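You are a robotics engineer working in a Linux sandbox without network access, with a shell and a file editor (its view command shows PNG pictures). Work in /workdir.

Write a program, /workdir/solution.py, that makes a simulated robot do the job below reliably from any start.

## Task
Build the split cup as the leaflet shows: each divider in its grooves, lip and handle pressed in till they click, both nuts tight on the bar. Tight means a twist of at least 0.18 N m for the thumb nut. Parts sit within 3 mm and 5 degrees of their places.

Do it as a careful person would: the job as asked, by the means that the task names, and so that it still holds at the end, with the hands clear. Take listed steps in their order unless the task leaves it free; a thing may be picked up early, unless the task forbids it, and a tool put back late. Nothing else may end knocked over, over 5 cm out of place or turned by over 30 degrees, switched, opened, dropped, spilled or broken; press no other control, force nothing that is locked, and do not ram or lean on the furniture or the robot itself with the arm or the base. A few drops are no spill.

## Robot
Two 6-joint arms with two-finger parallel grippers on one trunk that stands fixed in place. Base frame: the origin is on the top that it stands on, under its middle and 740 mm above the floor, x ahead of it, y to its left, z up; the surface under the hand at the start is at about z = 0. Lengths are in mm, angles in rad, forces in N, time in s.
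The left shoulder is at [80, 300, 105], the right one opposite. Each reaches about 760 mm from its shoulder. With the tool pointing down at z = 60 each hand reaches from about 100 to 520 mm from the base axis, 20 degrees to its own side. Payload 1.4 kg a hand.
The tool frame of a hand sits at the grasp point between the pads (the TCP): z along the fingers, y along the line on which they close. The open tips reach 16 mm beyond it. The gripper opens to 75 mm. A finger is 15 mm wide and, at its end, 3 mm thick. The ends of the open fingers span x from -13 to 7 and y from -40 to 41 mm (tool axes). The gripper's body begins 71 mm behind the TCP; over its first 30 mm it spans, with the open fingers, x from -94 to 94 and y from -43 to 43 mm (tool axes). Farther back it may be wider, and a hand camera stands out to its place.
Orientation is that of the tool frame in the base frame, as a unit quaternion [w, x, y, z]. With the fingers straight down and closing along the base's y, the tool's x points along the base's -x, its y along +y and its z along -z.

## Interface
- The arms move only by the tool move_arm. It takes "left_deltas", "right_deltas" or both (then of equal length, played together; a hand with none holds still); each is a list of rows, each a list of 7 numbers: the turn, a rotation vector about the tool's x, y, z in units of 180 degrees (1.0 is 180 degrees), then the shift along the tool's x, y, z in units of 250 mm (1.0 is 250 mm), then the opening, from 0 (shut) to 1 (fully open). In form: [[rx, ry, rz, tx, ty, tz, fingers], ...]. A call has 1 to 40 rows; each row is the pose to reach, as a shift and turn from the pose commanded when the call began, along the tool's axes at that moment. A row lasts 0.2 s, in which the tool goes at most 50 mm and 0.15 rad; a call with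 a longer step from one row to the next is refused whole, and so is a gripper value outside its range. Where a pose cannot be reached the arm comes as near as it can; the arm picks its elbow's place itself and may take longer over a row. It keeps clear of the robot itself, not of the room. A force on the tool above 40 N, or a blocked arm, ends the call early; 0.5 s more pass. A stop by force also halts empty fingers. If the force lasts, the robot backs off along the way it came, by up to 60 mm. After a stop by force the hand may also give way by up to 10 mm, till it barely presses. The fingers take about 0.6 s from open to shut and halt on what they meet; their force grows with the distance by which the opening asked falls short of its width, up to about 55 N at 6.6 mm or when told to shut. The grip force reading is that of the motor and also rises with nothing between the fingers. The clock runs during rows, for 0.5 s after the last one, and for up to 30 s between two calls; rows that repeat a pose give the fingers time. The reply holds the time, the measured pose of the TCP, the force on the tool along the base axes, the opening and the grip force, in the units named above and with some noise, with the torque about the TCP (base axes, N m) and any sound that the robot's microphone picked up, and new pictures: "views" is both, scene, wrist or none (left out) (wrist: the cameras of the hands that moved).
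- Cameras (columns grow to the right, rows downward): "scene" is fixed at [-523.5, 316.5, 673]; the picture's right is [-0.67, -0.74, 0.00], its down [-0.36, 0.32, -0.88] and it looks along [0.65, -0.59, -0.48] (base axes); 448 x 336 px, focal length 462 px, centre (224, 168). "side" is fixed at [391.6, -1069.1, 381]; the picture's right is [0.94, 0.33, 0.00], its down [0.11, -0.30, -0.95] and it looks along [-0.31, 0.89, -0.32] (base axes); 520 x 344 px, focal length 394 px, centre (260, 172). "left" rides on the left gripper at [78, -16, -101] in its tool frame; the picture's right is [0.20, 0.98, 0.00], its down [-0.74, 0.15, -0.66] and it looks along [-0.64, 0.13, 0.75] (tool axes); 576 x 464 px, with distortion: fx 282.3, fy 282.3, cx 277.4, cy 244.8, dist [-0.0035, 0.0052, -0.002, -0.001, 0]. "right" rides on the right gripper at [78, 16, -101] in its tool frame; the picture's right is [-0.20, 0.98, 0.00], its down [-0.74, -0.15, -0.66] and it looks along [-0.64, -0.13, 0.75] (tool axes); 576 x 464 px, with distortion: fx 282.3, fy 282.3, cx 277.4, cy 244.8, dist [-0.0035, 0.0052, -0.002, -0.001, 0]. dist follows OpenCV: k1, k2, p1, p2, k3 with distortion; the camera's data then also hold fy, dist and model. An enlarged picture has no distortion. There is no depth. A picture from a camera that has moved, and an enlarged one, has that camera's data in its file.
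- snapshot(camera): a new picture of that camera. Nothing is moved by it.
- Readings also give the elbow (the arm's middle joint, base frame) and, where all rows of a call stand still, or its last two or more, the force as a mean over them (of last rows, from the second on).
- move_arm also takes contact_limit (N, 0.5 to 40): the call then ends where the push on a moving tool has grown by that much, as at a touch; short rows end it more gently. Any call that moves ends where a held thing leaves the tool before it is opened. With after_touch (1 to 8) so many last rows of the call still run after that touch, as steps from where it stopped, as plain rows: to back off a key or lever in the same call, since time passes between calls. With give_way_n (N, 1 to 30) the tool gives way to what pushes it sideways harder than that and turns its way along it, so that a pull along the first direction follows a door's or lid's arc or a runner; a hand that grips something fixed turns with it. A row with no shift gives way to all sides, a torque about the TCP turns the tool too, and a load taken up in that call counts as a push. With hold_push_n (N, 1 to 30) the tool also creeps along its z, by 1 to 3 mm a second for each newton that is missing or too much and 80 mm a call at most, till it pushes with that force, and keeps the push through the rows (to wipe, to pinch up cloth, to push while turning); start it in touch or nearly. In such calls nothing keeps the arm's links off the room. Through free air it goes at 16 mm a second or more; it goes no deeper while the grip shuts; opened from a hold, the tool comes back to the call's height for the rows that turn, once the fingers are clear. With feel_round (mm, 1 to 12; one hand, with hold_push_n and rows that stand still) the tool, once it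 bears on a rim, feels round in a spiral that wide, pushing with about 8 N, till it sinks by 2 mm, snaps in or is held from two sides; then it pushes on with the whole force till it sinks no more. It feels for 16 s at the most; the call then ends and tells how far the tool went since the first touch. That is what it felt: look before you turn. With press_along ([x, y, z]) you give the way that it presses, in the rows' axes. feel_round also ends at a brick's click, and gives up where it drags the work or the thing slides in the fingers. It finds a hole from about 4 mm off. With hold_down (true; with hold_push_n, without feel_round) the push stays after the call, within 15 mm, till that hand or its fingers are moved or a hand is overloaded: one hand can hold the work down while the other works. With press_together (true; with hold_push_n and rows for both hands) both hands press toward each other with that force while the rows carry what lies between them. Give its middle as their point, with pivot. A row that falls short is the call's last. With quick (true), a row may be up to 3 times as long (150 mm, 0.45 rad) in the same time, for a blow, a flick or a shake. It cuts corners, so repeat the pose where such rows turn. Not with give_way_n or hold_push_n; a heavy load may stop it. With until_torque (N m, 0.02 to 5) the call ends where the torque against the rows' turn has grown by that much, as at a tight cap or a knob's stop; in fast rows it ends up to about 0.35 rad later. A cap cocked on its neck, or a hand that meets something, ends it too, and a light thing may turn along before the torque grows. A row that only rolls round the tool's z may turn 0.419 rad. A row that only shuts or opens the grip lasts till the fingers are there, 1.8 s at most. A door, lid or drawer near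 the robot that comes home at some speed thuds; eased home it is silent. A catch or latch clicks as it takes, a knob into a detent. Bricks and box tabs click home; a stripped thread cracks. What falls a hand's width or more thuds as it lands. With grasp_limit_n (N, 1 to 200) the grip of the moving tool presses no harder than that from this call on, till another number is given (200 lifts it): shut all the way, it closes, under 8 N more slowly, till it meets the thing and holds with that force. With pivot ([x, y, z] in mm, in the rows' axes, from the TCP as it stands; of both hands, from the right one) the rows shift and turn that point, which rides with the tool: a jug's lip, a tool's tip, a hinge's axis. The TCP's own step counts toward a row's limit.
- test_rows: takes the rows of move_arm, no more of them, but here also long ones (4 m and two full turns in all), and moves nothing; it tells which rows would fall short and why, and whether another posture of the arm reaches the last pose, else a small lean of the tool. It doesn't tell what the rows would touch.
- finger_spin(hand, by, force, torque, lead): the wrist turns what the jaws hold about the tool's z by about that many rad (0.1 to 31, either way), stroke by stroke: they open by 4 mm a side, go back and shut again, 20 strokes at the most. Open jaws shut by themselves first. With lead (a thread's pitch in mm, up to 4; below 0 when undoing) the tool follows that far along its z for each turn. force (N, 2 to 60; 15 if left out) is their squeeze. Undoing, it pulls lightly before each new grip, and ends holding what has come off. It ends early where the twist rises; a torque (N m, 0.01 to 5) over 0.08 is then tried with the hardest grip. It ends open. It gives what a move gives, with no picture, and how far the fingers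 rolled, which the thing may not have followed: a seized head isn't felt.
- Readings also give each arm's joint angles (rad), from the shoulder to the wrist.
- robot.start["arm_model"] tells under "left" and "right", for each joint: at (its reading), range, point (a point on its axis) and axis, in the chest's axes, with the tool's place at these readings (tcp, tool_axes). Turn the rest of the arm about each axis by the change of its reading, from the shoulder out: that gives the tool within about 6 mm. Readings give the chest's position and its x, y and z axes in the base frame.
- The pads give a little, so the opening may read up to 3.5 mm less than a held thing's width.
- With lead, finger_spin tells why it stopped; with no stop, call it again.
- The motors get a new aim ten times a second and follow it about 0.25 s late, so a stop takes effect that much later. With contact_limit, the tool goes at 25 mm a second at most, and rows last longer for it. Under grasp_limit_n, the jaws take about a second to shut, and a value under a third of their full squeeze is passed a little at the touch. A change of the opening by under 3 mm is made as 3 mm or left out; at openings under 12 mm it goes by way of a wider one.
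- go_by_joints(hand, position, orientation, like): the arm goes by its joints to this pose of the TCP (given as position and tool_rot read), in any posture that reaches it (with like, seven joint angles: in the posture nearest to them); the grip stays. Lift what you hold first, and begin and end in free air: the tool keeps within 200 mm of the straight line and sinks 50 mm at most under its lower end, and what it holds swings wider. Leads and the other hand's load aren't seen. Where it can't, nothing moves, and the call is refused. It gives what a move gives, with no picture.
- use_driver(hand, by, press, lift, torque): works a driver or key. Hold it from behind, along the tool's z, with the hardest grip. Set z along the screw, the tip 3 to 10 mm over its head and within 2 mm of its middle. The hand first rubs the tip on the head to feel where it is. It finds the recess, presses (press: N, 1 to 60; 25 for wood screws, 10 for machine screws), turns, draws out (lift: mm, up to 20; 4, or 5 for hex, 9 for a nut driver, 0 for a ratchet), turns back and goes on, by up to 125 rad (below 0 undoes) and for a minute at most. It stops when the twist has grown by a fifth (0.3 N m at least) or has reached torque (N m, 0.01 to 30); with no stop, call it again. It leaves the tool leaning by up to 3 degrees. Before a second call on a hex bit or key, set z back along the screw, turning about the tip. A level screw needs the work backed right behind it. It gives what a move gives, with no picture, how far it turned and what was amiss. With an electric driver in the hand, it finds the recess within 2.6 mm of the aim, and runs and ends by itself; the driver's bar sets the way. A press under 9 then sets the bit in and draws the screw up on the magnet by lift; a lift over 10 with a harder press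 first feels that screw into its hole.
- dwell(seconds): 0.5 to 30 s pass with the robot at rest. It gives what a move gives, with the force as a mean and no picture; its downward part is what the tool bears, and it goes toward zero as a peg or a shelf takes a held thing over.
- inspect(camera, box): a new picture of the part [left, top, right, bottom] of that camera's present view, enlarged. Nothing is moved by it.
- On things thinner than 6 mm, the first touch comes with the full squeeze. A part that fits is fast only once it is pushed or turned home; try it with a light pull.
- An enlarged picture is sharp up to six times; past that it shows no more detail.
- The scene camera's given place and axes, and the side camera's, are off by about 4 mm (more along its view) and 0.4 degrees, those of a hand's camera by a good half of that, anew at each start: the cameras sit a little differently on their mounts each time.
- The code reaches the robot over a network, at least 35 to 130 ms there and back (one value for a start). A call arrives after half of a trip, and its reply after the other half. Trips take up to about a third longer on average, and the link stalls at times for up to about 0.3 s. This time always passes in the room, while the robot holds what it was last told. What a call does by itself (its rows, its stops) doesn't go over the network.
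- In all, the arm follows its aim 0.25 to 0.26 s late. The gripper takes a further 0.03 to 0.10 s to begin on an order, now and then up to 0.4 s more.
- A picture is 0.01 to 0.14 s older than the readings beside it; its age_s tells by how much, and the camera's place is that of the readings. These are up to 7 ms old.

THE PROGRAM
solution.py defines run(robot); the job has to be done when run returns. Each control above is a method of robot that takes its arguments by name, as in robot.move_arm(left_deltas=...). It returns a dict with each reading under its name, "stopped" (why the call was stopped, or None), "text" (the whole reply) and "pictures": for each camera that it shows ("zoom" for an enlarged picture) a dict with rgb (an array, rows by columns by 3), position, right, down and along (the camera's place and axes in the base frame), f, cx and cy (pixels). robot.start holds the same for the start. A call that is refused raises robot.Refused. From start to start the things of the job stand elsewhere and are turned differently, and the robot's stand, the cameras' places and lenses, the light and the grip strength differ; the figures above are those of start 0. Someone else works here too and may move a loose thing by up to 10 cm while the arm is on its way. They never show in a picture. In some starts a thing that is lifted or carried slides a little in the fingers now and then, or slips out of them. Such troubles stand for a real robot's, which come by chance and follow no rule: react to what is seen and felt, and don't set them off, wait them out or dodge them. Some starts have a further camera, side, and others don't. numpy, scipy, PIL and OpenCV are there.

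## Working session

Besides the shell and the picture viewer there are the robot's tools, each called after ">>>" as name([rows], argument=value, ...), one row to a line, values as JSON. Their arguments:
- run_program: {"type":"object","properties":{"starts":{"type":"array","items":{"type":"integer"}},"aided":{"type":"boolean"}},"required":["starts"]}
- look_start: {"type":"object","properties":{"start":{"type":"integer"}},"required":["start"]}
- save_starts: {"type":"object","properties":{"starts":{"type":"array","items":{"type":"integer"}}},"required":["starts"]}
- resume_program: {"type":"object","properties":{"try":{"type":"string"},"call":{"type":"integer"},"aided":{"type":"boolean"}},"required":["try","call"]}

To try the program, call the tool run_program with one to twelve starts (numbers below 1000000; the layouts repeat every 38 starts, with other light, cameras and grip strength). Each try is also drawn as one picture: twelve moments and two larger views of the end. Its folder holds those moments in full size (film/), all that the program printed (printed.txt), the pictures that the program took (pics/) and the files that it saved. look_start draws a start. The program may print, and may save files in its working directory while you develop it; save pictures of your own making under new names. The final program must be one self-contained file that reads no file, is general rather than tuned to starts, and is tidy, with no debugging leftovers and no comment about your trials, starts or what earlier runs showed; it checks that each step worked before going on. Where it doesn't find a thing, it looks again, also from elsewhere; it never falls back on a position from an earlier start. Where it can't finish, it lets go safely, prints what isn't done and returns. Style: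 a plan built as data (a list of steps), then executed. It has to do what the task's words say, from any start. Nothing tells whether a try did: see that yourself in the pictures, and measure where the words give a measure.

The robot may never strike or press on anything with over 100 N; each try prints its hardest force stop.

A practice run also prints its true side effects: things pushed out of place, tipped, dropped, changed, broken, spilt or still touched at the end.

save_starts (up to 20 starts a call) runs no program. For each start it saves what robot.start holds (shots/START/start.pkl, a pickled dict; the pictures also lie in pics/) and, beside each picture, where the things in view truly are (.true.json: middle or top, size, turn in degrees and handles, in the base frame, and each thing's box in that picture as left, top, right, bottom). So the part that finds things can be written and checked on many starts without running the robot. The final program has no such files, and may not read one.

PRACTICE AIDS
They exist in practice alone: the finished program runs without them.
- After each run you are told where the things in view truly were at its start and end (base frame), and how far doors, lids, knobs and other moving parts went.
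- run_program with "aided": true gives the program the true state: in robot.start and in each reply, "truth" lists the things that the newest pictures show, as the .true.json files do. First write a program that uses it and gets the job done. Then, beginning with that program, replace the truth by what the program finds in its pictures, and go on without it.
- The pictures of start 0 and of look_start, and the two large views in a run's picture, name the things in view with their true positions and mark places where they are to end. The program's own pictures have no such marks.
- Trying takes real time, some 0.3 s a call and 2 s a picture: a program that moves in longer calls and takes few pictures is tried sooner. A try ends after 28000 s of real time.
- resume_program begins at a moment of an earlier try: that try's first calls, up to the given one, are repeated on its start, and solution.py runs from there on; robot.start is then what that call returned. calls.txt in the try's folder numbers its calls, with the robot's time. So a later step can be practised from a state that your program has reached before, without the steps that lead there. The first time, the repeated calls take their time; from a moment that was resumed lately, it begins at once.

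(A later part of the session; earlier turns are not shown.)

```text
[48] 1 4 [-0.9  2.8  0.1] [-2.25 -5.67  4.57 -0.67  0.14 -6.5 ] [-2.0, -0.9, -1.3]
[49] 1 3 [-0.9  2.6  0.1] [-0.37 -5.76  3.73 -0.74  0.14 -2.61] [-0.9, -0.9, 0.3]
[50] 1 2 [-0.7  2.   0.2] [ 1.52 -3.87  2.91 -0.81  0.14  0.27] [-1.4, -0.2, -1.1]
[51] 1 1 [-0.7  1.6  0.2] [ 3.42 -3.    2.1  -0.88  0.14  2.17] [-0.4, -0.9, -0.5]
[52] 1 0 [-0.3  1.   0.1] [ 4.32 -2.13  1.31 -0.95  0.14  2.08] [-1.2, 0.7, -0.3]
[53] 1 -1 [ 0.  -1.1  0.2] [-0.77 -1.29  0.53 -1.02  0.14 -1.01] [-0.9, 0.9, -0.3]
[54] 1 -2 [-0.1 -1.1  0.1] [ 5.15 -1.45 -0.23 -1.09  0.14  2.91] [1.3, 0.8, 1.4]
[55] 1 -3 [ 0.1 -2.6  0.1] [ 2.08 -0.63  1.02 -1.16  0.14  1.83] [1.5, 1.6, 2.0]
[56] 1 -4 [ 0.5 -3.7  0.1] [ 1.01  0.17  0.28 -1.23  0.14  0.76] [5.7, 3.4, 3.9]
[57] 1 -4 [ 0.5 -3.7  0. ] [ 1.01  0.17  0.28 -1.23  0.14  0.76] [1.3, 1.1, 1.2]
[58] 1 0 [ 0.1 -1.7  0. ] [-6.68 -2.13  3.31 -0.95  0.14 -5.92] [0.6, -1.1, 0.3]
[59] 2 0 [ 0.1 -1.7  0. ] [-6.68 -2.13  3.31 -0.95  0.14 -5.92] [2.3, -0.4, -0.3]
[60] 2 1 [-0.7 -0.2  0.1] [-0.68 -2.7   5.84 -3.92  0.14 -2.92] [-0.8, -1.0, -0.8]
[61] 2 2 [-0.6 -0.7  0.6] [-2.68 -3.28  8.38 -5.88  0.14 -2.92] [-1.1, -0.5, -2.5]
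[62] 2 3 [-0.3 -0.2  1.5] [-0.68 -3.87  9.94 -7.85  0.14 -2.92] [-4.0, -1.0, -3.9]
[63] 2 4 [-0.4 -0.2  3.5] [-0.68 -4.48  7.52 -4.81  0.14 -2.92] [-0.7, -0.7, -1.4]
[64] 2 4 [-0.3 -0.2  3.4] [-0.68 -4.48  7.52 -6.81  0.14 -2.92] [-1.3, -1.2, -0.6]
[65] 2 3 [-0.1 -0.6  3.4] [-2.68 -3.87  2.94 -2.85  0.14 -2.92] [-0.1, -0.5, -0.5]
[66] 2 2 [ 0.2 -1.1  2.6] [-4.68 -3.28 -0.62 -0.88  0.14 -4.92] [-0.3, 0.6, 0.5]
[67] 2 1 [-0.9 -0.4  1.2] [-0.68 -2.7   1.84  2.08  0.14 -2.92] [0.8, 1.2, 0.6]
[68] 2 0 [-0.9 -0.4  1.2] [-0.68 -2.13 -2.69  6.05  0.14 -2.92] [0.9, 0.3, 0.7]
[69] 2 -1 [-1.  -0.2 -0.7] [ 0.32 -1.58 -0.2   3.01  0.14 -0.92] [0.9, -0.8, 1.9]
[70] 2 -2 [-0.5 -0.1 -1.5] [ 0.32 -2.05 -0.7   2.97  0.14 -0.92] [6.0, 0.1, 4.8]
[71] 2 -3 [-0.3 -0.4 -2.9] [-0.68 -0.53 -0.17  1.93  0.14 -2.92] [1.4, -0.4, 0.7]
[72] 2 -4 [-0.4 -0.4 -2.9] [-0.68 -0.03 -4.64  5.88  0.14 -2.92] [0.8, -0.7, 1.0]
[73] 2 -4 [-0.4 -0.4 -2.9] [-0.68 -0.03 -4.64  5.88  0.14 -2.92] [0.8, 1.0, 1.4]
[74] 2 0 [-0.2 -0.6 -1. ] [-0.68 -2.13  6.31 -4.95  0.14 -2.92] [-1.2, -0.2, -2.4]
cpu 0 calls 75 pictures 17

start 4: the program ran to its end; ended at 70 s after 74 calls; force stops 0; side effects: none; picture: runs/008_start4/film.png
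truly, at the start (base frame, mm): narrow divider middle [254.0, -425.0, 47.0], turned -90.0 degrees; medium divider middle [374.0, -425.0, 47.0], turned -90.0 degrees; wide divider middle [336.0, -425.0, 47.0], turned -90.0 degrees; medium divider middle [216.0, -425.0, 47.0], turned -90.0 degrees; narrow divider middle [294.0, -425.0, 47.0], turned -90.0 degrees; clamp bar middle [226.0, -36.0, 6.0], turned -107.0 degrees; thumb nut middle [165.0, -425.0, 8.0], turned -82.0 degrees; thumb nut middle [158.0, -521.0, 8.0], turned -109.0 degrees; cup handle middle [231.0, 50.0, 42.0], turned -90.0 degrees; pouring lip middle [301.0, 48.0, 39.0], turned -90.0 degrees; scraper middle [278.0, -630.0, 61.0], turned -90.0 degrees; beaker middle [253.0, -730.0, 45.0], turned -90.0 degrees; scraper middle [338.0, -630.0, 61.0], turned -90.0 degrees; paddle middle [363.0, -730.0, 83.0], turned -90.0 degrees; flat stick middle [235.0, 505.0, 109.0], turned 180.0 degrees; drip glass middle [218.0, 505.0, 50.0], turned -90.0 degrees
truly, at the end (base frame, mm): narrow divider middle [254.0, -425.0, 47.0], turned -90.0 degrees; medium divider middle [374.0, -425.0, 47.0], turned -90.0 degrees; wide divider middle [336.0, -425.0, 47.0], turned -90.0 degrees; medium divider middle [216.0, -425.0, 47.0], turned -90.0 degrees; narrow divider middle [294.0, -425.0, 47.0], turned -90.0 degrees; clamp bar middle [226.0, -36.0, 6.0], turned -107.0 degrees; thumb nut middle [165.0, -425.0, 8.0], turned -82.0 degrees; thumb nut middle [158.0, -521.0, 8.0], turned -109.0 degrees; cup handle middle [231.0, 50.0, 42.0], turned -90.0 degrees; pouring lip middle [301.0, 48.0, 39.0], turned -90.0 degrees; split cup middle [295.0, -196.0, 59.0], turned -90.0 degrees; flat stick middle [235.0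, 505.0, 109.0], turned 180.0 degrees; drip glass middle [218.0, 505.0, 50.0], turned -90.0 degrees; spout cap middle [153.0, 435.0, 11.0], turned -90.0 degrees; leaflet middle [572.0, -82.0, 133.0], turned -76.0 degrees; spout middle [78.0, 450.0, 26.0], turned -90.0 degrees
.06] [4.4, 0.8, 0.7]
[45] 1 2 [-0.8  1.2 -0.3] [-2.78  0.24 -0.96  4.11  0.25 -5.96] [-1.2, 0.1, -0.3]
[46] 1 3 [-1.   1.6 -0.1] [-4.66 -0.65 -0.14  4.18  0.25 -6.85] [-0.8, -0.4, -1.4]
[47] 1 4 [-0.9  3.1 -0.5] [-3.55  1.45  0.69  4.25  0.25 -5.73] [-0.9, -0.8, 0.0]
[48] 1 4 [-0.9  3.  -0.5] [-3.55  1.45  0.69  4.25  0.25 -5.73] [-0.9, -1.9, -0.5]
[49] 1 3 [-0.8  2.9 -0.5] [ 0.34  1.35 -0.14  4.18  0.25 -2.85] [-0.6, -0.1, -2.1]
[50] 1 2 [-0.7  2.  -0.5] [ 0.22  2.24 -0.96  4.11  0.25 -0.96] [-0.4, -0.2, 0.5]
[51] 1 1 [-0.7  1.5 -0.4] [ 3.12  3.12 -1.77  4.04  0.25  0.94] [-1.1, 0.2, -0.5]
[52] 1 0 [-0.5  1.  -0.5] [ 5.03  3.98 -2.56  3.97  0.25  2.84] [0.8, 0.2, 0.4]
[53] 1 -1 [ 0.2 -0.4 -0.4] [ 1.94  4.82 -3.34  3.9   0.25  1.75] [0.2, 0.7, 0.4]
[54] 1 -2 [ 0.1 -1.3 -0.5] [ 3.86  5.65 -4.1   3.83  0.25  2.67] [1.7, 0.6, 0.7]
[55] 1 -3 [ 0.4 -2.5 -0.8] [ 2.78  6.47 -2.85  3.77  0.25  0.6 ] [1.5, 1.5, 2.2]
[56] 1 -4 [ 0.4 -3.2 -0.6] [ 2.71  7.28 -5.58  3.7   0.25  3.53] [0.6, -0.3, -0.5]
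[57] 1 -4 [ 0.4 -3.2 -0.6] [ 2.71  7.28 -5.58  3.7   0.25  3.53] [-0.2, 0.3, 0.1]
[58] 1 0 [ 0.1 -1.3 -0.7] [-5.97  4.98 -2.56  3.97  0.25 -5.16] [-1.7, -0.8, -1.6]
[59] 2 0 [ 0.1 -1.4 -0.7] [-5.97  3.98 -2.56  3.97  0.25 -7.16] [-0.4, -1.4, -1.1]
[60] 2 1 [-0.2 -0.7  0.4] [-1.97  4.41 -1.03  3.01  0.25 -5.16] [-3.7, -2.3, -3.2]
[61] 2 2 [ 0.1 -0.8  0.4] [-1.97  2.83  3.52 -1.96  0.25 -5.16] [-0.9, -0.6, -2.3]
[62] 2 3 [ 0.7 -0.6  2. ] [-1.97  3.23  1.08 -2.92  0.25 -5.16] [-1.7, -0.9, -2.4]
[63] 2 4 [ 0.6 -0.6  3.7] [-1.97  1.62  0.66 -1.89  0.25 -4.16] [3.6, 0.1, 1.9]
[64] 2 4 [ 0.7 -0.6  3.6] [-1.97  1.62  0.66 -1.89  0.25 -4.16] [0.4, 0.2, -0.1]
[65] 2 3 [ 0.7 -0.6  3.6] [-1.97  2.23 -3.92  2.08  0.25 -4.16] [0.3, -0.5, 0.7]
[66] 2 2 [ 0.7 -0.2  3.5] [ 0.03  2.83 -8.48  6.04  0.25 -2.16] [1.3, -1.2, 1.7]
[67] 2 1 [ 0.6 -0.5  1.8] [-1.97  4.41 -6.03  5.01  0.25 -2.16] [1.6, -0.1, 0.8]
[68] 2 0 [ 0.  -0.8  0.5] [-1.97  3.98 -5.56  6.97  0.25 -2.16] [3.8, 0.3, 4.4]
[69] 2 -1 [-0.5 -0.2 -0.9] [ 0.03  4.53 -5.07  7.94  0.25 -0.16] [2.9, 0.0, 3.1]
[70] 2 -2 [-0.5 -0.8 -2.5] [-1.97  5.06 -2.57  6.9   0.25 -0.16] [2.1, 0.1, 0.7]
[71] 2 -3 [-0.3 -0.3 -2.5] [ 0.03  5.58 -7.05  8.86  0.25 -0.16] [4.1, -0.2, 3.0]
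[72] 2 -4 [-0.1 -0.5 -3.9] [-1.97  6.09 -6.51  8.81  0.25 -0.16] [1.7, 0.3, 1.2]
[73] 2 -4 [-0.1 -0.5 -3.9] [-1.97  6.09 -6.51  8.81  0.25 -0.16] [1.3, 0.4, 1.4]
[74] 2 0 [-0.4 -0.6 -2. ] [-1.97  3.98  4.44 -0.03  0.25 -0.16] [-1.0, 0.2, -1.7]
cpu 0 calls 75 pictures 17

start 6: the program ran to its end; ended at 63 s after 74 calls; force stops 0; side effects: none; picture: runs/008_start6/film.png
truly, at the start (base frame, mm): narrow divider middle [254.0, -425.0, 47.0], turned -90.0 degrees; medium divider middle [374.0, -425.0, 47.0], turned -90.0 degrees; wide divider middle [336.0, -425.0, 47.0], turned -90.0 degrees; medium divider middle [216.0, -425.0, 47.0], turned -90.0 degrees; narrow divider middle [294.0, -425.0, 47.0], turned -90.0 degrees; clamp bar middle [275.0, -71.0, 6.0], turned -92.0 degrees; thumb nut middle [165.0, -425.0, 8.0], turned -87.0 degrees; thumb nut middle [144.0, -501.0, 8.0], turned -67.0 degrees; cup handle middle [231.0, 50.0, 42.0], turned -90.0 degrees; pouring lip middle [301.0, 48.0, 39.0], turned -90.0 degrees; scraper middle [278.0, -630.0, 61.0], turned -90.0 degrees; beaker middle [253.0, -730.0, 45.0], turned -90.0 degrees; scraper middle [338.0, -630.0, 61.0], turned -90.0 degrees; paddle middle [363.0, -730.0, 83.0], turned -90.0 degrees; mixer stand middle [278.0, -910.0, 77.0], turned -90.0 degrees; leaflet middle [447.0, 690.0, 133.0], turned -90.0 degrees
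truly, at the end (base frame, mm): narrow divider middle [254.0, -425.0, 47.0], turned -90.0 degrees; medium divider middle [374.0, -425.0, 47.0], turned -90.0 degrees; wide divider middle [336.0, -425.0, 47.0], turned -90.0 degrees; medium divider middle [216.0, -425.0, 47.0], turned -90.0 degrees; narrow divider middle [294.0, -425.0, 47.0], turned -90.0 degrees; clamp bar middle [275.0, -71.0, 6.0], turned -92.0 degrees; thumb nut middle [165.0, -425.0, 8.0], turned -87.0 degrees; thumb nut middle [144.0, -501.0, 8.0], turned -67.0 degrees; cup handle middle [231.0, 50.0, 42.0], turned -90.0 degrees; pouring lip middle [301.0, 48.0, 39.0], turned -90.0 degrees; split cup middle [295.0, -196.0, 59.0], turned -90.0 degrees; leaflet middle [572.0, -276.0, 133.0], turned -86.0 degrees; leaflet middle [447.0, 690.0, 133.0], turned -90.0 degrees; scraper middle [278.0, -630.0, 61.0], turned -90.0 degrees; scraper middle [338.0, -630.0, 61.0], turned -90.0 degrees
, -1.4, -1.1]
[45] 1 2 [-1.2  0.9 -0.1] [-1.03 -4.66  4.75  2.24  0.13 -3.17] [-0.1, -0.7, 0.1]
[46] 1 3 [-1.5  2.5  0. ] [-1.92 -4.55  3.57  2.31  0.13 -2.06] [-5.4, -2.3, -4.1]
[47] 1 4 [-1.9  2.8 -0.2] [-1.8  -5.46  4.4   2.38  0.13 -1.94] [-1.4, -1.4, -0.5]
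[48] 1 4 [-1.4  3.5  0.4] [-0.8  -5.46  2.4   2.38  0.13  0.06] [-2.2, -1.0, -1.0]
[49] 1 3 [-1.2  3.   0.4] [ 2.08 -4.55  1.57  2.31  0.13  3.94] [0.1, -0.3, -0.5]
[50] 1 2 [-0.8  2.6  0.3] [ 3.97 -3.66  0.75  2.24  0.13  5.83] [-1.5, 0.9, -1.7]
[51] 1 1 [-0.7  1.6  0.6] [ 3.87 -2.79 -0.06  2.17  0.13  7.73] [-0.6, 0.5, -0.8]
[52] 1 0 [-0.4  0.5  0.5] [ 2.78 -1.93 -0.85  2.1   0.13  6.63] [-1.2, 0.1, 0.2]
[53] 1 -1 [ 0.  -1.1  0.3] [-0.31 -1.08 -1.62  2.03  0.13  3.55] [-1.1, 1.3, -0.2]
[54] 1 -2 [ 0.  -1.1  0.2] [ 3.61 -0.25 -2.39  1.96  0.13  7.46] [-0.1, 0.6, 0.9]
[55] 1 -3 [ 0.1 -2.1  0.3] [ 4.53  0.57 -3.13  1.89  2.13  6.39] [1.2, 0.9, 0.5]
[56] 1 -4 [ 0.3 -3.2  0.2] [ 4.47  1.37 -3.87  1.83  2.13  6.32] [1.5, 0.5, 0.6]
[57] 1 -4 [ 0.3 -3.2  0.2] [ 4.47  1.37 -3.87  1.83  2.13  6.32] [2.0, 0.7, 1.5]
[58] 1 0 [-0.3 -0.4  0.3] [-0.22 -1.93 -0.85  2.1   0.13 -0.37] [-3.1, -2.7, -3.4]
[59] 2 0 [-0.3 -0.5  0.4] [-2.22 -1.93 -0.85  2.1   0.13 -2.37] [0.5, -0.5, -0.6]
[60] 2 1 [-0.3 -0.8  0.4] [-2.22 -2.49  3.68 -1.86  0.13 -2.37] [-1.0, -0.8, -0.2]
[61] 2 2 [-0.3 -1.1  1.3] [-2.22 -3.07  5.23 -1.83  0.13 -2.37] [-1.0, -0.4, -2.0]
[62] 2 3 [ 0.5 -0.2  3. ] [-0.22 -1.67  2.79 -4.79  0.13 -0.37] [-1.1, -2.0, -1.7]
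[63] 2 4 [-0.3 -0.6  3. ] [-0.22 -4.28  7.36 -4.76  0.13 -0.37] [-1.2, -1.3, -2.2]
[64] 2 4 [-0.3 -0.6  3. ] [-0.22 -4.28  7.36 -4.76  0.13 -0.37] [-0.6, -0.7, -1.1]
[65] 2 3 [-0.3 -0.6  3. ] [-0.22 -3.67  2.79 -0.79  0.13 -0.37] [-1.9, -0.8, -1.5]
[66] 2 2 [-0.2 -0.4  2.8] [-0.22 -3.07 -1.77  1.17  0.13 -0.37] [1.2, 0.2, 1.6]
[67] 2 1 [-0.4 -0.4  1.4] [-0.22 -2.49 -1.32  3.14  0.13 -0.37] [1.3, -0.9, 2.0]
[68] 2 0 [-0.5  0.   0.4] [ 0.78  0.07 -2.85  2.1   0.13  1.63] [0.6, 0.0, 1.0]
[69] 2 -1 [-0.6  0.  -0.1] [ 0.78  0.62 -3.36  6.06  0.13  1.63] [1.6, -0.3, 2.0]
[70] 2 -2 [-0.7 -0.3 -1.6] [-0.22 -0.85 -0.85  5.02  0.13  1.63] [0.7, 0.6, 1.1]
[71] 2 -3 [-0.3 -0.8 -2.5] [-0.22  1.67 -3.33  4.98  0.13  1.63] [0.3, 0.7, 0.8]
[72] 2 -4 [-0.8 -0.1 -4. ] [ 0.78  0.18 -0.79  5.94  0.13  1.63] [2.9, 0.6, 0.5]
[73] 2 -4 [-0.8 -0.3 -4. ] [ 0.78  2.18 -0.79  5.94  0.13  1.63] [1.9, 0.0, 1.0]
[74] 2 0 [-0.7 -0.2 -1.5] [ 0.78 -1.93  6.15 -2.9   0.13  1.63] [-0.9, -0.8, -2.2]
cpu 0 calls 75 pictures 17

start 8: the program ran to its end; ended at 63 s after 74 calls; force stops 0; side effects: none; picture: runs/008_start8/film.png
truly, at the start (base frame, mm): narrow divider middle [254.0, -425.0, 47.0], turned -90.0 degrees; medium divider middle [374.0, -425.0, 47.0], turned -90.0 degrees; wide divider middle [336.0, -425.0, 47.0], turned -90.0 degrees; medium divider middle [216.0, -425.0, 47.0], turned -90.0 degrees; narrow divider middle [294.0, -425.0, 47.0], turned -90.0 degrees; clamp bar middle [318.0, -79.0, 6.0], turned -90.0 degrees; thumb nut middle [172.0, -569.0, 8.0], turned -95.0 degrees; thumb nut middle [305.0, -540.0, 8.0], turned -114.0 degrees; cup handle middle [231.0, 50.0, 42.0], turned -90.0 degrees; pouring lip middle [301.0, 48.0, 39.0], turned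 -90.0 degrees; scraper middle [278.0, -630.0, 61.0], turned -90.0 degrees; beaker middle [253.0, -730.0, 45.0], turned -90.0 degrees; scraper middle [338.0, -630.0, 61.0], turned -90.0 degrees; paddle middle [363.0, -730.0, 83.0], turned -90.0 degrees; flat stick middle [235.0, 505.0, 109.0], turned 180.0 degrees; drip glass middle [218.0, 505.0, 50.0], turned -90.0 degrees
truly, at the end (base frame, mm): medium divider middle [374.0, -425.0, 47.0], turned -90.0 degrees; wide divider middle [336.0, -425.0, 47.0], turned -90.0 degrees; medium divider middle [216.0, -425.0, 47.0], turned -90.0 degrees; narrow divider middle [294.0, -425.0, 47.0], turned -90.0 degrees; clamp bar middle [318.0, -79.0, 6.0], turned -90.0 degrees; thumb nut middle [172.0, -569.0, 8.0], turned -95.0 degrees; cup handle middle [231.0, 50.0, 42.0], turned -90.0 degrees; pouring lip middle [301.0, 48.0, 39.0], turned -90.0 degrees; split cup middle [295.0, -196.0, 59.0], turned -90.0 degrees; leaflet middle [552.0, -193.0, 133.0], turned -86.0 degrees; flat stick middle [235.0, 505.0, 109.0], turned 180.0 degrees; drip glass middle [218.0, 505.0, 50.0], turned -90.0 degrees; spout cap middle [153.0, 435.0, 11.0], turned -90.0 degrees; spout middle [78.0, 450.0, 26.0], turned -90.0 degrees; leaflet middle [447.0, 690.0, 133.0], turned -90.0 degrees; paint tub middle [168.0, 640.0, 46.0], turned -90.0 degrees
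, 0.2, -2.1]
[45] 1 2 [-0.8  1.5  0.4] [-0.54 -4.48  2.72  0.05  2.25  1.24] [-0.9, -1.3, -0.5]
[46] 1 3 [-0.3  1.8  0.1] [-4.43 -2.37  1.54  0.12  2.25 -2.65] [-1.2, -0.1, -1.4]
[47] 1 4 [-0.8  3.4  0.2] [-1.31 -3.28  2.38  0.2   2.25 -0.54] [-1.5, -1.4, -0.5]
[48] 1 4 [-0.8  3.3  0.2] [-1.31 -3.28  2.38  0.2   2.25 -0.54] [-0.8, -1.6, -1.4]
[49] 1 3 [-0.8  3.3  0.2] [ 2.57 -2.37  1.54  0.12  2.25  3.35] [-2.6, -0.7, -1.6]
[50] 1 2 [-0.5  2.7 -0.1] [ 3.46 -1.48  0.72  0.05  2.25  5.24] [-0.5, -0.4, 0.1]
[51] 1 1 [-0.2  1.9 -0.1] [ 3.36 -0.61 -0.08 -1.02  2.25  7.14] [1.2, 1.2, 2.2]
[52] 1 0 [-0.3  1.9 -0.1] [ 7.27  0.26 -0.87 -0.09  2.25 11.04] [-0.4, 1.2, -0.5]
[53] 1 -1 [ 0.   0.5 -0.1] [ 6.18  1.1  -1.65 -0.16  2.25  9.95] [-4.2, 1.6, -2.7]
[54] 1 -2 [ 0.4 -0.7  0. ] [ 5.1   1.94 -2.42 -0.22  2.25  8.87] [0.2, 0.0, 0.7]
[55] 1 -3 [ 0.  -1.6  0. ] [ 7.02  2.75 -3.17  1.71  2.25  8.8 ] [0.3, 0.3, -0.3]
[56] 1 -4 [ 0.3 -3.5 -0.2] [ 1.96  3.56 -3.9   1.64  2.25  5.73] [0.5, 0.7, 0.9]
[57] 1 -4 [ 0.3 -3.4 -0.2] [ 1.96  3.56 -3.9   1.64  2.25  5.73] [0.7, 0.3, 0.2]
[58] 1 0 [ 0.3 -1.6  0. ] [-6.73  0.26 -0.87  1.91  2.25 -4.96] [0.2, -0.6, -1.1]
[59] 2 0 [ 0.2 -1.7  0. ] [-6.73  0.26 -0.87  1.91  2.25 -4.96] [-0.1, -1.1, -0.6]
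[60] 2 1 [-0.4 -0.8 -0.1] [-2.73 -0.31  3.66 -2.05  2.25 -0.96] [0.2, 0.4, -0.4]
[61] 2 2 [-0.4 -0.9 -0.1] [-2.73 -0.89  8.2  -6.01  2.25 -0.96] [1.0, -0.6, -0.4]
[62] 2 3 [-0.6 -0.3  0.9] [ 0.27 -1.49  9.77 -5.98  2.25  1.04] [-2.0, -1.8, -1.4]
[63] 2 4 [-0.8 -0.4  1.9] [ 0.27 -2.1   8.35 -2.95  2.25  1.04] [-0.8, -0.3, -1.0]
[64] 2 4 [-0.8 -0.4  1.9] [ 0.27 -2.1   8.35 -4.95  2.25  1.04] [0.2, -0.4, -1.0]
[65] 2 3 [-0.9  0.4  2.1] [ 2.27 -1.49  5.77 -0.98  2.25  2.04] [-0.6, -2.0, -0.7]
[66] 2 2 [-1.   0.1  2.2] [ 2.27 -0.89  1.2   2.99  2.25  2.04] [0.5, -0.7, -1.4]
[67] 2 1 [-0.9  0.   2.1] [ 2.27 -0.31 -3.34  6.95  2.25  2.04] [0.4, -0.2, 0.5]
[68] 2 0 [-0.6 -0.5  1.5] [ 0.27  0.26 -5.87  8.91  2.25  2.04] [0.7, 1.1, 1.2]
[69] 2 -1 [-1.2 -0.6 -0.2] [ 0.27  0.81 -3.39  7.88  2.25  2.04] [1.6, 1.0, 1.6]
[70] 2 -2 [-1.4 -0.3 -1.4] [ 0.27 -0.66 -2.88  7.84  2.25  2.04] [1.5, 0.3, 1.3]
[71] 2 -3 [-1.9 -0.4 -2.8] [ 0.27 -0.14 -0.36  8.8   2.25  2.04] [0.6, 0.8, 1.0]
[72] 2 -4 [-1.4  0.4 -3.8] [ 4.27  0.37 -2.83  7.75  2.25  4.04] [-3.1, -2.9, -2.9]
[73] 2 -4 [-1.4  0.  -3.7] [ 2.27  0.37 -0.83  7.75  2.25  2.04] [1.6, -0.3, 0.0]
[74] 2 0 [-0.9 -0.3 -1.7] [ 0.27 -1.74  8.13 -3.09  2.25  2.04] [-1.2, 0.1, -0.8]
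cpu 0 calls 75 pictures 17

start 11: the program ran to its end; ended at 64 s after 74 calls; force stops 0; side effects: none; picture: runs/008_start11/film.png
truly, at the start (base frame, mm): narrow divider middle [254.0, -425.0, 47.0], turned -90.0 degrees; medium divider middle [374.0, -425.0, 47.0], turned -90.0 degrees; wide divider middle [336.0, -425.0, 47.0], turned -90.0 degrees; medium divider middle [216.0, -425.0, 47.0], turned -90.0 degrees; narrow divider middle [294.0, -425.0, 47.0], turned -90.0 degrees; clamp bar middle [305.0, -37.0, 6.0], turned -87.0 degrees; thumb nut middle [129.0, -546.0, 8.0], turned -86.0 degrees; thumb nut middle [232.0, -565.0, 8.0], turned -85.0 degrees; cup handle middle [231.0, 50.0, 42.0], turned -90.0 degrees; pouring lip middle [301.0, 48.0, 39.0], turned -90.0 degrees; scraper middle [278.0, -630.0, 61.0], turned -90.0 degrees; beaker middle [253.0, -730.0, 45.0], turned -90.0 degrees; scraper middle [338.0, -630.0, 61.0], turned -90.0 degrees; paddle middle [363.0, -730.0, 83.0], turned -90.0 degrees; flat stick middle [235.0, 505.0, 109.0], turned 180.0 degrees; drip glass middle [218.0, 505.0, 50.0], turned -90.0 degrees
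truly, at the end (base frame, mm): narrow divider middle [254.0, -425.0, 47.0], turned -90.0 degrees; medium divider middle [374.0, -425.0, 47.0], turned -90.0 degrees; wide divider middle [336.0, -425.0, 47.0], turned -90.0 degrees; medium divider middle [216.0, -425.0, 47.0], turned -90.0 degrees; narrow divider middle [294.0, -425.0, 47.0], turned -90.0 degrees; clamp bar middle [305.0, -37.0, 6.0], turned -87.0 degrees; thumb nut middle [129.0, -546.0, 8.0], turned -86.0 degrees; thumb nut middle [232.0, -565.0, 8.0], turned -85.0 degrees; cup handle middle [231.0, 50.0, 42.0], turned -90.0 degrees; pouring lip middle [301.0, 48.0, 39.0], turned -90.0 degrees; split cup middle [295.0, -196.0, 59.0], turned -90.0 degrees; flat stick middle [235.0, 505.0, 109.0], turned 180.0 degrees; leaflet middle [558.0, -254.0, 133.0], turned -77.0 degrees; drip glass middle [218.0, 505.0, 50.0], turned -90.0 degrees; spout middle [78.0, 450.0, 26.0], turned -90.0 degrees; leaflet middle [447.0, 690.0, 133.0], turned -90.0 degrees
6] [-1.1, -1.2, -0.6]
[45] 1 2 [-1.3  0.3  0.2] [-3.43 -5.02  5.36  1.94  2.16 -3.56] [-0.2, -0.7, -0.5]
[46] 1 3 [-1.8  1.6  0. ] [-2.32 -5.91  6.18  4.01  2.16 -3.45] [-1.9, -1.4, -3.0]
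[47] 1 4 [-1.8  2.9 -0.6] [-1.2  -3.81  5.02  2.08  2.16 -2.33] [-1.7, -1.2, -2.1]
[48] 1 4 [-1.8  2.8 -0.6] [-2.2  -3.81  5.02  2.08  2.16 -2.33] [-1.9, -0.2, -1.2]
[49] 1 3 [-0.3  2.   0.2] [-2.32 -0.91  0.18  2.01  2.16 -0.45] [2.8, 3.0, 1.4]
[50] 1 2 [-0.5  2.2  0.2] [ 1.57 -0.02 -0.64  3.94  2.16  5.44] [-0.4, 0.0, -0.4]
[51] 1 1 [-0.3  1.6  0.2] [ 3.46  0.86 -1.44  3.87  2.16  5.34] [-1.0, -0.1, 0.5]
[52] 1 0 [-0.2  0.6  0.1] [ 4.37  1.72 -2.23  3.8   2.16  6.25] [0.7, 0.8, 0.2]
[53] 1 -1 [ 0.2 -1.   0.3] [ 1.28  2.57 -3.01  3.73  2.16  5.16] [1.2, 0.8, 0.0]
[54] 1 -2 [ 0.1 -0.9  0.3] [ 5.2   3.4  -3.78  3.66  2.16  9.08] [0.7, 1.0, 0.8]
[55] 1 -3 [ 0.6 -2.1  0.1] [ 4.12  2.22 -4.53  3.59  2.16  7.  ] [0.7, 1.0, 1.4]
[56] 1 -4 [ 0.7 -4.1  0. ] [ 1.06  3.02 -5.26  3.52  2.16  3.93] [2.1, 0.6, 0.6]
[57] 1 -4 [ 0.7 -4.1  0. ] [ 1.06  3.02 -5.26  3.52  2.16  3.93] [2.1, 1.5, 0.8]
[58] 1 0 [-0.2 -0.5  0. ] [-0.63  1.72 -0.23  1.8   2.16 -0.75] [0.4, -2.1, 0.6]
[59] 2 0 [-0.2 -0.7  0. ] [-0.63 -0.28 -0.23  1.8   2.16 -0.75] [-0.4, -0.2, 0.2]
[60] 2 1 [-0.6 -0.7  0.1] [-0.63  1.15  2.3   1.83  2.16 -0.75] [-3.6, -1.3, -3.4]
[61] 2 2 [ 0.  -0.2  0.7] [ 0.37  0.57  3.84 -2.13  2.16  1.25] [-1.5, -0.8, -1.0]
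[62] 2 3 [-0.3 -0.9  1.6] [-0.63 -2.02  6.4  -3.1   2.16 -0.75] [-1.6, 0.4, -1.2]
[63] 2 4 [-0.3 -0.4  2.6] [ 0.37 -0.63  5.98 -3.07  2.16  1.25] [-5.8, -2.3, -5.4]
[64] 2 4 [ 0.1 -0.3  2.8] [-0.63 -0.63  5.98 -5.07  2.16  1.25] [-1.2, -1.2, -1.3]
[65] 2 3 [ 0.4 -0.6  2.7] [-2.63 -0.02  1.4  -1.1   2.16 -0.75] [-1.0, -1.0, -1.1]
[66] 2 2 [ 0.4 -0.5  2.7] [-0.63  0.57 -3.16  2.87  2.16  1.25] [-0.7, -0.3, 0.4]
[67] 2 1 [ 0.  -0.4  1.6] [-0.63 -0.85 -2.7   2.83  2.16  1.25] [0.5, 0.1, 1.9]
[68] 2 0 [-0.3 -0.9  0.1] [-2.63 -0.28 -2.23  3.8   2.16 -0.75] [1.4, -0.3, 0.4]
[69] 2 -1 [-0.4 -0.8  0.1] [-0.63  0.27 -6.75  7.76  2.16  1.25] [0.6, 0.8, 0.7]
[70] 2 -2 [-0.6 -1.1 -1.8] [-2.63  0.8  -2.24  6.72  2.16  1.25] [0.4, 0.8, 1.9]
[71] 2 -3 [-0.6 -0.9 -3.2] [-0.63  1.32 -1.72  4.68  2.16  1.25] [2.7, 1.2, 1.3]
[72] 2 -4 [ 0.  -0.4 -4.1] [-0.63  1.83 -2.18  3.64  2.16  1.25] [0.9, -0.3, 1.6]
[73] 2 -4 [ 0.  -0.4 -4.1] [-0.63  1.83 -2.18  3.64  2.16  1.25] [0.5, 1.0, 1.3]
[74] 2 0 [-0.3 -0.9 -1.6] [-0.63 -0.28  4.77 -1.2   2.16  1.25] [0.0, 0.1, -0.2]
cpu 0 calls 75 pictures 17

start 16: the program ran to its end; ended at 63 s after 74 calls; force stops 0; side effects: none; picture: runs/008_start16/film.png
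truly, at the start (base frame, mm): narrow divider middle [254.0, -425.0, 47.0], turned -90.0 degrees; medium divider middle [374.0, -425.0, 47.0], turned -90.0 degrees; wide divider middle [336.0, -425.0, 47.0], turned -90.0 degrees; medium divider middle [216.0, -425.0, 47.0], turned -90.0 degrees; narrow divider middle [294.0, -425.0, 47.0], turned -90.0 degrees; clamp bar middle [276.0, -67.0, 6.0], turned -107.0 degrees; thumb nut middle [121.0, -519.0, 8.0], turned -110.0 degrees; thumb nut middle [173.0, -519.0, 8.0], turned -81.0 degrees; cup handle middle [231.0, 50.0, 42.0], turned -90.0 degrees; pouring lip middle [301.0, 48.0, 39.0], turned -90.0 degrees; scraper middle [282.0, -630.0, 61.0], turned -90.0 degrees; beaker middle [253.0, -730.0, 45.0], turned -90.0 degrees; scraper middle [338.0, -630.0, 61.0], turned -90.0 degrees; paddle middle [363.0, -730.0, 83.0], turned -90.0 degrees; flat stick middle [235.0, 505.0, 109.0], turned 180.0 degrees; mixer stand middle [278.0, -910.0, 77.0], turned -90.0 degrees
truly, at the end (base frame, mm): narrow divider middle [254.0, -425.0, 47.0], turned -90.0 degrees; medium divider middle [374.0, -425.0, 47.0], turned -90.0 degrees; wide divider middle [336.0, -425.0, 47.0], turned -90.0 degrees; medium divider middle [216.0, -425.0, 47.0], turned -90.0 degrees; narrow divider middle [294.0, -425.0, 47.0], turned -90.0 degrees; clamp bar middle [276.0, -67.0, 6.0], turned -107.0 degrees; thumb nut middle [121.0, -519.0, 8.0], turned -110.0 degrees; thumb nut middle [173.0, -519.0, 8.0], turned -81.0 degrees; cup handle middle [231.0, 50.0, 42.0], turned -90.0 degrees; pouring lip middle [301.0, 48.0, 39.0], turned -90.0 degrees; split cup middle [295.0, -196.0, 59.0], turned -90.0 degrees; flat stick middle [235.0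, 505.0, 109.0], turned 180.0 degrees; leaflet middle [563.0, -148.0, 133.0], turned -81.0 degrees; spout middle [78.0, 450.0, 26.0], turned -90.0 degrees; leaflet middle [447.0, 690.0, 133.0], turned -90.0 degrees; paint tub middle [168.0, 640.0, 46.0], turned -90.0 degrees
0.14 -4.91] [0.1, -0.2, -1.5]
[45] 1 2 [-1.2  1.2 -0.8] [-1.63 -0.    3.38  4.08  0.14 -3.8 ] [-1.9, -0.6, -1.0]
[46] 1 3 [-1.5  1.6 -0.7] [-4.52 -0.89  4.2   4.15  0.14 -5.69] [-1.4, -0.7, -1.5]
[47] 1 4 [-1.8  3.5 -0.7] [-1.4  -1.8   5.03  4.22  0.14 -2.57] [-2.6, -1.5, -1.4]
[48] 1 4 [-1.8  3.4 -0.7] [-1.4  -1.8   5.03  4.22  0.14 -2.57] [-1.5, -1.7, -2.1]
[49] 1 3 [-1.5  2.3 -0.5] [-2.52 -0.89  4.2   4.15  0.14 -0.69] [-2.0, 0.1, -1.7]
[50] 1 2 [-1.   2.3 -0.4] [1.37 2.   1.38 4.08 0.14 1.2 ] [-2.1, 0.4, -1.6]
[51] 1 1 [-0.7  1.9 -0.4] [5.27 0.87 0.57 4.01 0.14 5.09] [0.4, 1.4, -0.1]
[52] 1 0 [-0.8  0.9 -0.2] [ 4.17  3.74 -0.22  3.94  0.14  4.  ] [-4.9, 0.1, -2.7]
[53] 1 -1 [-1.  -0.3 -0.4] [ 4.08  2.58 -1.    5.87  0.14  2.91] [-1.9, -2.5, -3.0]
[54] 1 -2 [-0.3 -2.  -0.6] [ 0.    3.42 -1.76  3.8   0.14  1.82] [1.2, 1.3, 0.0]
[55] 1 -3 [ 0.1 -3.2 -1.3] [-2.07  4.24  1.49 -0.27  0.14 -0.25] [1.9, 1.1, 1.7]
[56] 1 -4 [-0.2 -3.8 -1.3] [0.86 5.04 0.75 1.66 0.14 0.68] [2.5, 1.4, 1.3]
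[57] 1 -4 [-0.1 -3.7 -1.3] [0.86 5.04 0.75 1.66 0.14 2.68] [0.6, 1.5, 0.7]
[58] 1 0 [-0.6 -1.4 -1.3] [-4.83  1.74  3.78  1.94  0.14 -5.  ] [-1.3, -0.8, -1.1]
[59] 2 0 [-0.6 -1.5 -1.3] [-4.83  1.74  3.78  1.94  0.14 -5.  ] [0.1, -1.0, -0.4]
[60] 2 1 [-0.5 -1.6 -0.9] [-6.83  1.17  6.31 -2.03  0.14 -5.  ] [-1.0, -0.2, -0.6]
[61] 2 2 [-0.4 -0.9  0.4] [-2.83  0.59  5.85 -1.99  0.14 -5.  ] [-0.1, -0.9, -0.9]
[62] 2 3 [ 0.5 -0.6  2.2] [-2.83  2.    1.41 -0.96  0.14 -3.  ] [-4.3, -3.8, -6.5]
[63] 2 4 [ 1.  -1.1  2.3] [-4.83 -0.61  5.99 -8.92  0.14 -5.  ] [-0.9, -1.1, -0.7]
[64] 2 4 [ 1.2 -1.1  2.2] [-4.83  1.39  5.99 -8.92  0.14 -5.  ] [-0.6, -0.8, -0.7]
[65] 2 3 [ 1.3 -0.9  2.1] [-4.83  2.    3.41 -4.96  0.14 -5.  ] [0.0, -0.3, 0.2]
[66] 2 2 [ 1.1 -1.2  1.7] [-4.83  0.59 -0.15 -1.99  0.14 -5.  ] [0.4, 0.1, 0.7]
[67] 2 1 [ 1.1 -1.2  1.7] [-4.83  1.17 -4.69  2.97  0.14 -5.  ] [1.3, 0.5, 1.6]
[68] 2 0 [ 0.9 -0.7  1.7] [-2.83  3.74 -9.22  5.94  0.14 -3.  ] [-1.1, -2.6, 0.0]
[69] 2 -1 [ 0.1 -0.8  0.6] [-2.83  2.29 -7.73  9.9   0.14 -5.  ] [0.7, -0.7, -0.1]
[70] 2 -2 [-0.9 -1.2 -1.5] [-2.83  2.82 -4.22  9.86  0.14 -5.  ] [1.1, -0.6, 2.1]
[71] 2 -3 [-0.1 -0.8 -1.9] [-2.83  3.34 -6.7   8.82  0.14 -3.  ] [0.6, -1.3, 1.7]
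[72] 2 -4 [ 0.1 -0.7 -2. ] [ -2.83   3.84 -11.17  10.78   0.14  -3.  ] [2.6, -0.4, 3.8]
[73] 2 -4 [-0.2 -0.9 -2.3] [-2.83  3.84 -9.17 12.78  0.14 -3.  ] [0.8, -0.4, 0.7]
[74] 2 0 [ 0.1 -1.1 -0.6] [-4.83  1.74  1.78 -0.06  0.14 -5.  ] [0.6, 0.3, 0.4]
cpu 0 calls 75 pictures 17

start 21: the program ran to its end; ended at 69 s after 74 calls; force stops 0; side effects: none; picture: runs/008_start21/film.png
truly, at the start (base frame, mm): narrow divider middle [409.0, -404.0, 47.0], turned -45.0 degrees; medium divider middle [494.0, -319.0, 47.0], turned -45.0 degrees; wide divider middle [467.0, -346.0, 47.0], turned -45.0 degrees; medium divider middle [383.0, -431.0, 47.0], turned -45.0 degrees; narrow divider middle [438.0, -375.0, 47.0], turned -45.0 degrees; clamp bar middle [156.0, -161.0, 6.0], turned -36.0 degrees; thumb nut middle [319.0, -506.0, 8.0], turned -12.0 degrees; thumb nut middle [492.0, -509.0, 8.0], turned -8.0 degrees; cup handle middle [58.0, -84.0, 42.0], turned -45.0 degrees; pouring lip middle [108.0, -36.0, 39.0], turned -45.0 degrees; leaflet middle [409.0, 1.0, 133.0], turned -30.0 degrees; split cup middle [277.0, -213.0, 59.0], turned -45.0 degrees; scraper middle [571.0, -532.0, 61.0], turned -45.0 degrees
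truly, at the end (base frame, mm): narrow divider middle [409.0, -404.0, 47.0], turned -45.0 degrees; medium divider middle [494.0, -319.0, 47.0], turned -45.0 degrees; wide divider middle [467.0, -346.0, 47.0], turned -45.0 degrees; medium divider middle [383.0, -431.0, 47.0], turned -45.0 degrees; narrow divider middle [438.0, -375.0, 47.0], turned -45.0 degrees; clamp bar middle [156.0, -161.0, 6.0], turned -36.0 degrees; thumb nut middle [319.0, -506.0, 8.0], turned -12.0 degrees; thumb nut middle [492.0, -509.0, 8.0], turned -8.0 degrees; cup handle middle [58.0, -84.0, 42.0], turned -45.0 degrees; pouring lip middle [108.0, -36.0, 39.0], turned -45.0 degrees; split cup middle [277.0, -213.0, 59.0], turned -45.0 degrees; leaflet middle [409.0, 1.0, 133.0], turned -30.0 degrees; scraper middle [614.0, -489.0, 61.0], turned -45.0 degrees; scraper middle [571.0, -532.0, 61.0], turned -45.0 degrees
.5, 0.0, -2.0]
[45] 1 2 [-1.8  0.9 -1.4] [-1.31 -4.15  9.33 -0.77  0.33  0.46] [-2.2, -0.9, -1.0]
[46] 1 3 [-1.1  1.8 -0.7] [-4.2  -5.04  6.15 -0.7   0.33 -2.43] [-2.2, -1.1, -1.0]
[47] 1 4 [-0.8  2.7  0.4] [-4.09 -5.94  3.98 -0.63  0.33 -2.31] [-2.4, -2.1, -2.4]
[48] 1 4 [-0.7  2.6  0.4] [-4.09 -5.94  3.98 -0.63  0.33 -2.31] [-1.8, -0.9, -1.2]
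[49] 1 3 [-0.6  2.3  0.4] [-0.2  -5.04  3.15 -0.7   0.33  1.57] [-1.0, -1.3, -0.6]
[50] 1 2 [-0.6  1.7  0.2] [-0.31 -4.15  2.33 -0.77  0.33  1.46] [0.3, 0.7, -0.3]
[51] 1 1 [-0.2  1.1  0.1] [ 0.59 -3.27  1.52 -0.84  2.33  4.36] [-1.7, 1.4, -0.4]
[52] 1 0 [-0.1  0.   0.2] [ 0.49 -2.41  0.73 -0.91  2.33  2.27] [-1.0, 0.8, -0.9]
[53] 1 -1 [ 0.3 -1.   0.4] [-0.59 -1.56 -0.04 -0.98  2.33  3.18] [0.2, 1.0, 0.4]
[54] 1 -2 [ 0.5 -2.2  0. ] [ 0.33 -0.73 -0.81 -1.05  2.33  3.1 ] [0.7, 0.1, 0.9]
[55] 1 -3 [ 0.6 -2.9  0.1] [ 0.25  0.09 -1.56 -1.12  2.33  4.03] [0.5, 0.7, -0.2]
[56] 1 -4 [ 0.8 -3.8  0.2] [ 1.19  0.89 -2.29 -1.19  2.33  2.96] [2.6, 2.0, 2.1]
[57] 1 -4 [ 0.8 -3.7  0.2] [ 1.19  0.89 -2.29 -1.19  2.33  3.96] [0.8, 0.4, 0.8]
[58] 1 0 [ 0.3 -1.8  0.1] [-6.51 -2.41  0.73 -0.91  2.33 -4.73] [0.8, -0.2, 0.4]
[59] 2 0 [ 0.3 -1.9  0.1] [-6.51 -2.41  0.73 -0.91  2.33 -4.73] [0.4, -0.3, 0.7]
[60] 2 1 [ 0.1 -1.9  0.1] [-6.51 -2.97  5.26 -3.87  2.33 -4.73] [0.2, -0.6, -0.6]
[61] 2 2 [-0.1 -1.8  0.9] [-6.51 -3.55  7.8  -3.84  2.33 -4.73] [-1.2, -0.9, -1.6]
[62] 2 3 [-0.1 -1.6  2.4] [-6.51 -4.14  7.36 -4.8   2.33 -4.73] [2.3, -1.2, -0.9]
[63] 2 4 [-0.1 -1.8  3.4] [-6.51 -4.75  6.94 -4.77  2.33 -4.73] [-0.8, -0.8, -1.0]
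[64] 2 4 [-0.1 -1.8  3.4] [-6.51 -4.75  6.94 -4.77  2.33 -4.73] [-0.5, -0.8, -1.0]
[65] 2 3 [-0.1 -1.8  3.4] [-6.51 -4.14  2.36 -0.8   2.33 -4.73] [-1.0, -0.4, -2.1]
[66] 2 2 [-0.1 -1.8  3.1] [-6.51 -3.55 -1.2   1.16  2.33 -4.73] [1.8, 0.4, 2.0]
[67] 2 1 [-0.2 -1.4  2. ] [-4.51 -2.97 -1.74  2.13  2.33 -4.73] [2.4, 0.4, 1.7]
[68] 2 0 [-1.1 -0.4  0.1] [-0.51 -2.41  2.73  2.09  2.33  1.27] [1.0, 0.2, 1.3]
[69] 2 -1 [-1.1 -0.5  0.1] [-0.51 -1.86 -1.78  8.05  2.33 -0.73] [1.4, -0.8, 0.6]
[70] 2 -2 [-0.4 -0.8 -0.5] [-2.51 -1.33 -5.27  7.01  2.33 -0.73] [1.5, 0.2, 1.4]
[71] 2 -3 [-1.  -0.7 -2.2] [-0.51 -0.81 -2.74  6.97  2.33 -0.73] [-0.3, -0.6, -1.7]
[72] 2 -4 [-0.2 -0.2 -3. ] [-0.51 -0.31 -5.21  5.93  2.33  1.27] [1.7, 0.7, 2.9]
[73] 2 -4 [-0.1 -0.6 -2.9] [-2.51 -0.31 -5.21  5.93  2.33 -0.73] [1.0, -0.4, -0.3]
[74] 2 0 [ 0.2 -0.6 -0.6] [-0.51 -2.41  3.73 -4.91  2.33  1.27] [-1.7, -1.6, -3.2]
cpu 0 calls 75 pictures 17

start 26: the program ran to its end; ended at 63 s after 74 calls; force stops 0; side effects: none; picture: runs/008_start26/film.png
truly, at the start (base frame, mm): narrow divider middle [254.0, -425.0, 47.0], turned -90.0 degrees; medium divider middle [374.0, -425.0, 47.0], turned -90.0 degrees; wide divider middle [336.0, -425.0, 47.0], turned -90.0 degrees; medium divider middle [216.0, -425.0, 47.0], turned -90.0 degrees; narrow divider middle [294.0, -425.0, 47.0], turned -90.0 degrees; clamp bar middle [159.0, -91.0, 6.0], turned -91.0 degrees; thumb nut middle [155.0, -424.0, 8.0], turned -61.0 degrees; thumb nut middle [293.0, -561.0, 8.0], turned -69.0 degrees; cup handle middle [231.0, 50.0, 42.0], turned -90.0 degrees; pouring lip middle [301.0, 48.0, 39.0], turned -90.0 degrees; scraper middle [278.0, -630.0, 61.0], turned -90.0 degrees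; beaker middle [253.0, -730.0, 45.0], turned -90.0 degrees; scraper middle [338.0, -630.0, 61.0], turned -90.0 degrees; paddle middle [363.0, -730.0, 83.0], turned -90.0 degrees; flat stick middle [235.0, 505.0, 109.0], turned 180.0 degrees; drip glass middle [218.0, 505.0, 50.0], turned -90.0 degrees
truly, at the end (base frame, mm): narrow divider middle [254.0, -425.0, 47.0], turned -90.0 degrees; medium divider middle [374.0, -425.0, 47.0], turned -90.0 degrees; wide divider middle [336.0, -425.0, 47.0], turned -90.0 degrees; medium divider middle [216.0, -425.0, 47.0], turned -90.0 degrees; narrow divider middle [294.0, -425.0, 47.0], turned -90.0 degrees; clamp bar middle [159.0, -91.0, 6.0], turned -91.0 degrees; thumb nut middle [155.0, -424.0, 8.0], turned -61.0 degrees; thumb nut middle [293.0, -561.0, 8.0], turned -69.0 degrees; cup handle middle [231.0, 50.0, 42.0], turned -90.0 degrees; pouring lip middle [301.0, 48.0, 39.0], turned -90.0 degrees; split cup middle [295.0, -196.0, 59.0], turned -90.0 degrees; leaflet middle [547.0, -172.0, 133.0], turned -74.0 degrees; flat stick middle [235.0, 505.0, 109.0], turned 180.0 degrees; drip glass middle [218.0, 505.0, 50.0], turned -90.0 degrees; spout middle [78.0, 450.0, 26.0], turned -90.0 degrees; leaflet middle [447.0, 690.0, 133.0], turned -90.0 degrees
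 -1.0, -0.5]
[45] 1 2 [-1.2  1.3 -0.6] [-1.34 -1.8   2.84  2.37  0.24 -1.46] [-1.5, -0.6, -0.5]
[46] 1 3 [-1.5  2.1 -0.3] [-2.23 -2.69  3.66  2.44  0.24 -3.35] [-1.2, -0.5, 0.0]
[47] 1 4 [-1.7  2.9 -0.4] [-2.11 -3.6   4.49  2.51  0.24 -4.23] [-1.8, -1.1, -0.6]
[48] 1 4 [-1.6  2.8 -0.6] [-2.11 -3.6   4.49  2.51  0.24 -4.23] [-1.5, -0.8, -1.2]
[49] 1 3 [-1.2  2.1 -0.8] [-2.23 -2.69  3.66  2.44  0.24 -2.35] [-0.8, 0.8, -0.5]
[50] 1 2 [-0.8  2.  -0.3] [-0.34 -1.8   0.84  2.37  0.24  1.54] [-1.6, -1.2, -0.8]
[51] 1 1 [-0.6  1.8  0. ] [ 2.55 -0.93  0.03  2.3   0.24  4.44] [-0.8, 1.1, 0.1]
[52] 1 0 [-0.4  0.5 -0.3] [ 2.46 -0.06 -0.76  2.23  0.24  4.35] [-1.4, 2.6, 0.0]
[53] 1 -1 [-0.2 -0.5 -0.2] [ 3.37  0.78 -1.54  2.16  0.24  3.26] [-3.9, 1.5, -3.0]
[54] 1 -2 [-0.1 -1.  -0.2] [ 3.29  1.61 -2.3   2.1   0.24  5.18] [0.1, 0.8, 0.5]
[55] 1 -3 [ 0.3 -2.2  0. ] [ 4.22  2.43 -3.05  2.03  0.24  4.1 ] [0.8, 0.3, -0.3]
[56] 1 -4 [ 0.2 -3.  -0.3] [ 4.15  3.24 -3.79  1.96  0.24  6.03] [1.4, 0.3, 0.4]
[57] 1 -4 [ 0.2 -2.9 -0.3] [ 4.15  3.24 -3.79  1.96  0.24  6.03] [1.0, 1.4, 0.5]
[58] 1 0 [ 0.1 -1.3  0. ] [-4.54 -0.06 -0.76  2.23  0.24 -4.65] [-0.3, -0.8, -1.1]
[59] 2 0 [ 0.1 -1.4  0. ] [-4.54 -0.06 -0.76  2.23  0.24 -4.65] [-0.7, -1.2, -0.5]
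[60] 2 1 [-0.6 -0.9 -0.1] [-2.54  1.37  3.77  0.27  0.24 -2.65] [-4.8, -3.0, -6.1]
[61] 2 2 [-0.2 -1.   0.7] [-4.54 -1.21  5.31 -1.7   0.24 -4.65] [-1.2, -0.7, -1.0]
[62] 2 3 [ 0.2 -1.6  2.4] [-6.54 -1.8   2.87 -2.66  0.24 -2.65] [-3.2, 0.0, -5.4]
[63] 2 4 [ 0.  -0.4  4. ] [-0.54 -2.41  1.45 -1.63  0.24 -0.65] [-1.9, -1.1, -1.5]
[64] 2 4 [ 0.1 -0.4  4. ] [-0.54 -2.41  1.45 -2.63  0.24 -0.65] [-1.0, -0.9, -0.7]
[65] 2 3 [ 0.2 -0.2  3.9] [-0.54 -1.8  -3.13  1.34  0.24 -0.65] [-0.5, -0.7, 0.1]
[66] 2 2 [ 0.1 -1.2  2.8] [-4.54 -1.21 -1.69  3.3   0.24 -2.65] [2.4, 0.9, 2.6]
[67] 2 1 [-0.8 -0.5  2.1] [-0.54 -0.63 -5.23  7.27  0.24 -0.65] [0.2, -0.5, 0.7]
[68] 2 0 [-0.7 -0.7  0.4] [-2.54 -0.06 -2.76  7.23  0.24 -2.65] [1.9, -1.0, 2.1]
[69] 2 -1 [-0.8 -0.8 -1.4] [-2.54  0.48 -0.27  4.2   0.24 -2.65] [1.8, 0.3, 2.3]
[70] 2 -2 [-0.8 -0.8 -1.4] [-2.54  1.02 -4.77  8.16  0.24 -2.65] [0.3, -0.4, 1.8]
[71] 2 -3 [-0.7 -0.6 -3.3] [-2.54  1.54 -0.25  5.12  0.24 -0.65] [2.1, 1.2, 1.5]
[72] 2 -4 [-0.2 -0.4 -3.8] [-2.54  2.04 -2.71  6.07  0.24 -0.65] [1.0, -0.2, 1.5]
[73] 2 -4 [-0.3 -0.5 -3.8] [-2.54  2.04 -2.71  6.07  0.24 -0.65] [1.2, 0.8, 0.8]
[74] 2 0 [-0.6 -0.3 -1.8] [-0.54 -0.06  6.24 -0.77  0.24 -0.65] [-4.8, -1.7, -5.3]
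cpu 0 calls 75 pictures 17

start 27: the program ran to its end; ended at 64 s after 74 calls; force stops 0; side effects: none; picture: runs/008_start27/film.png
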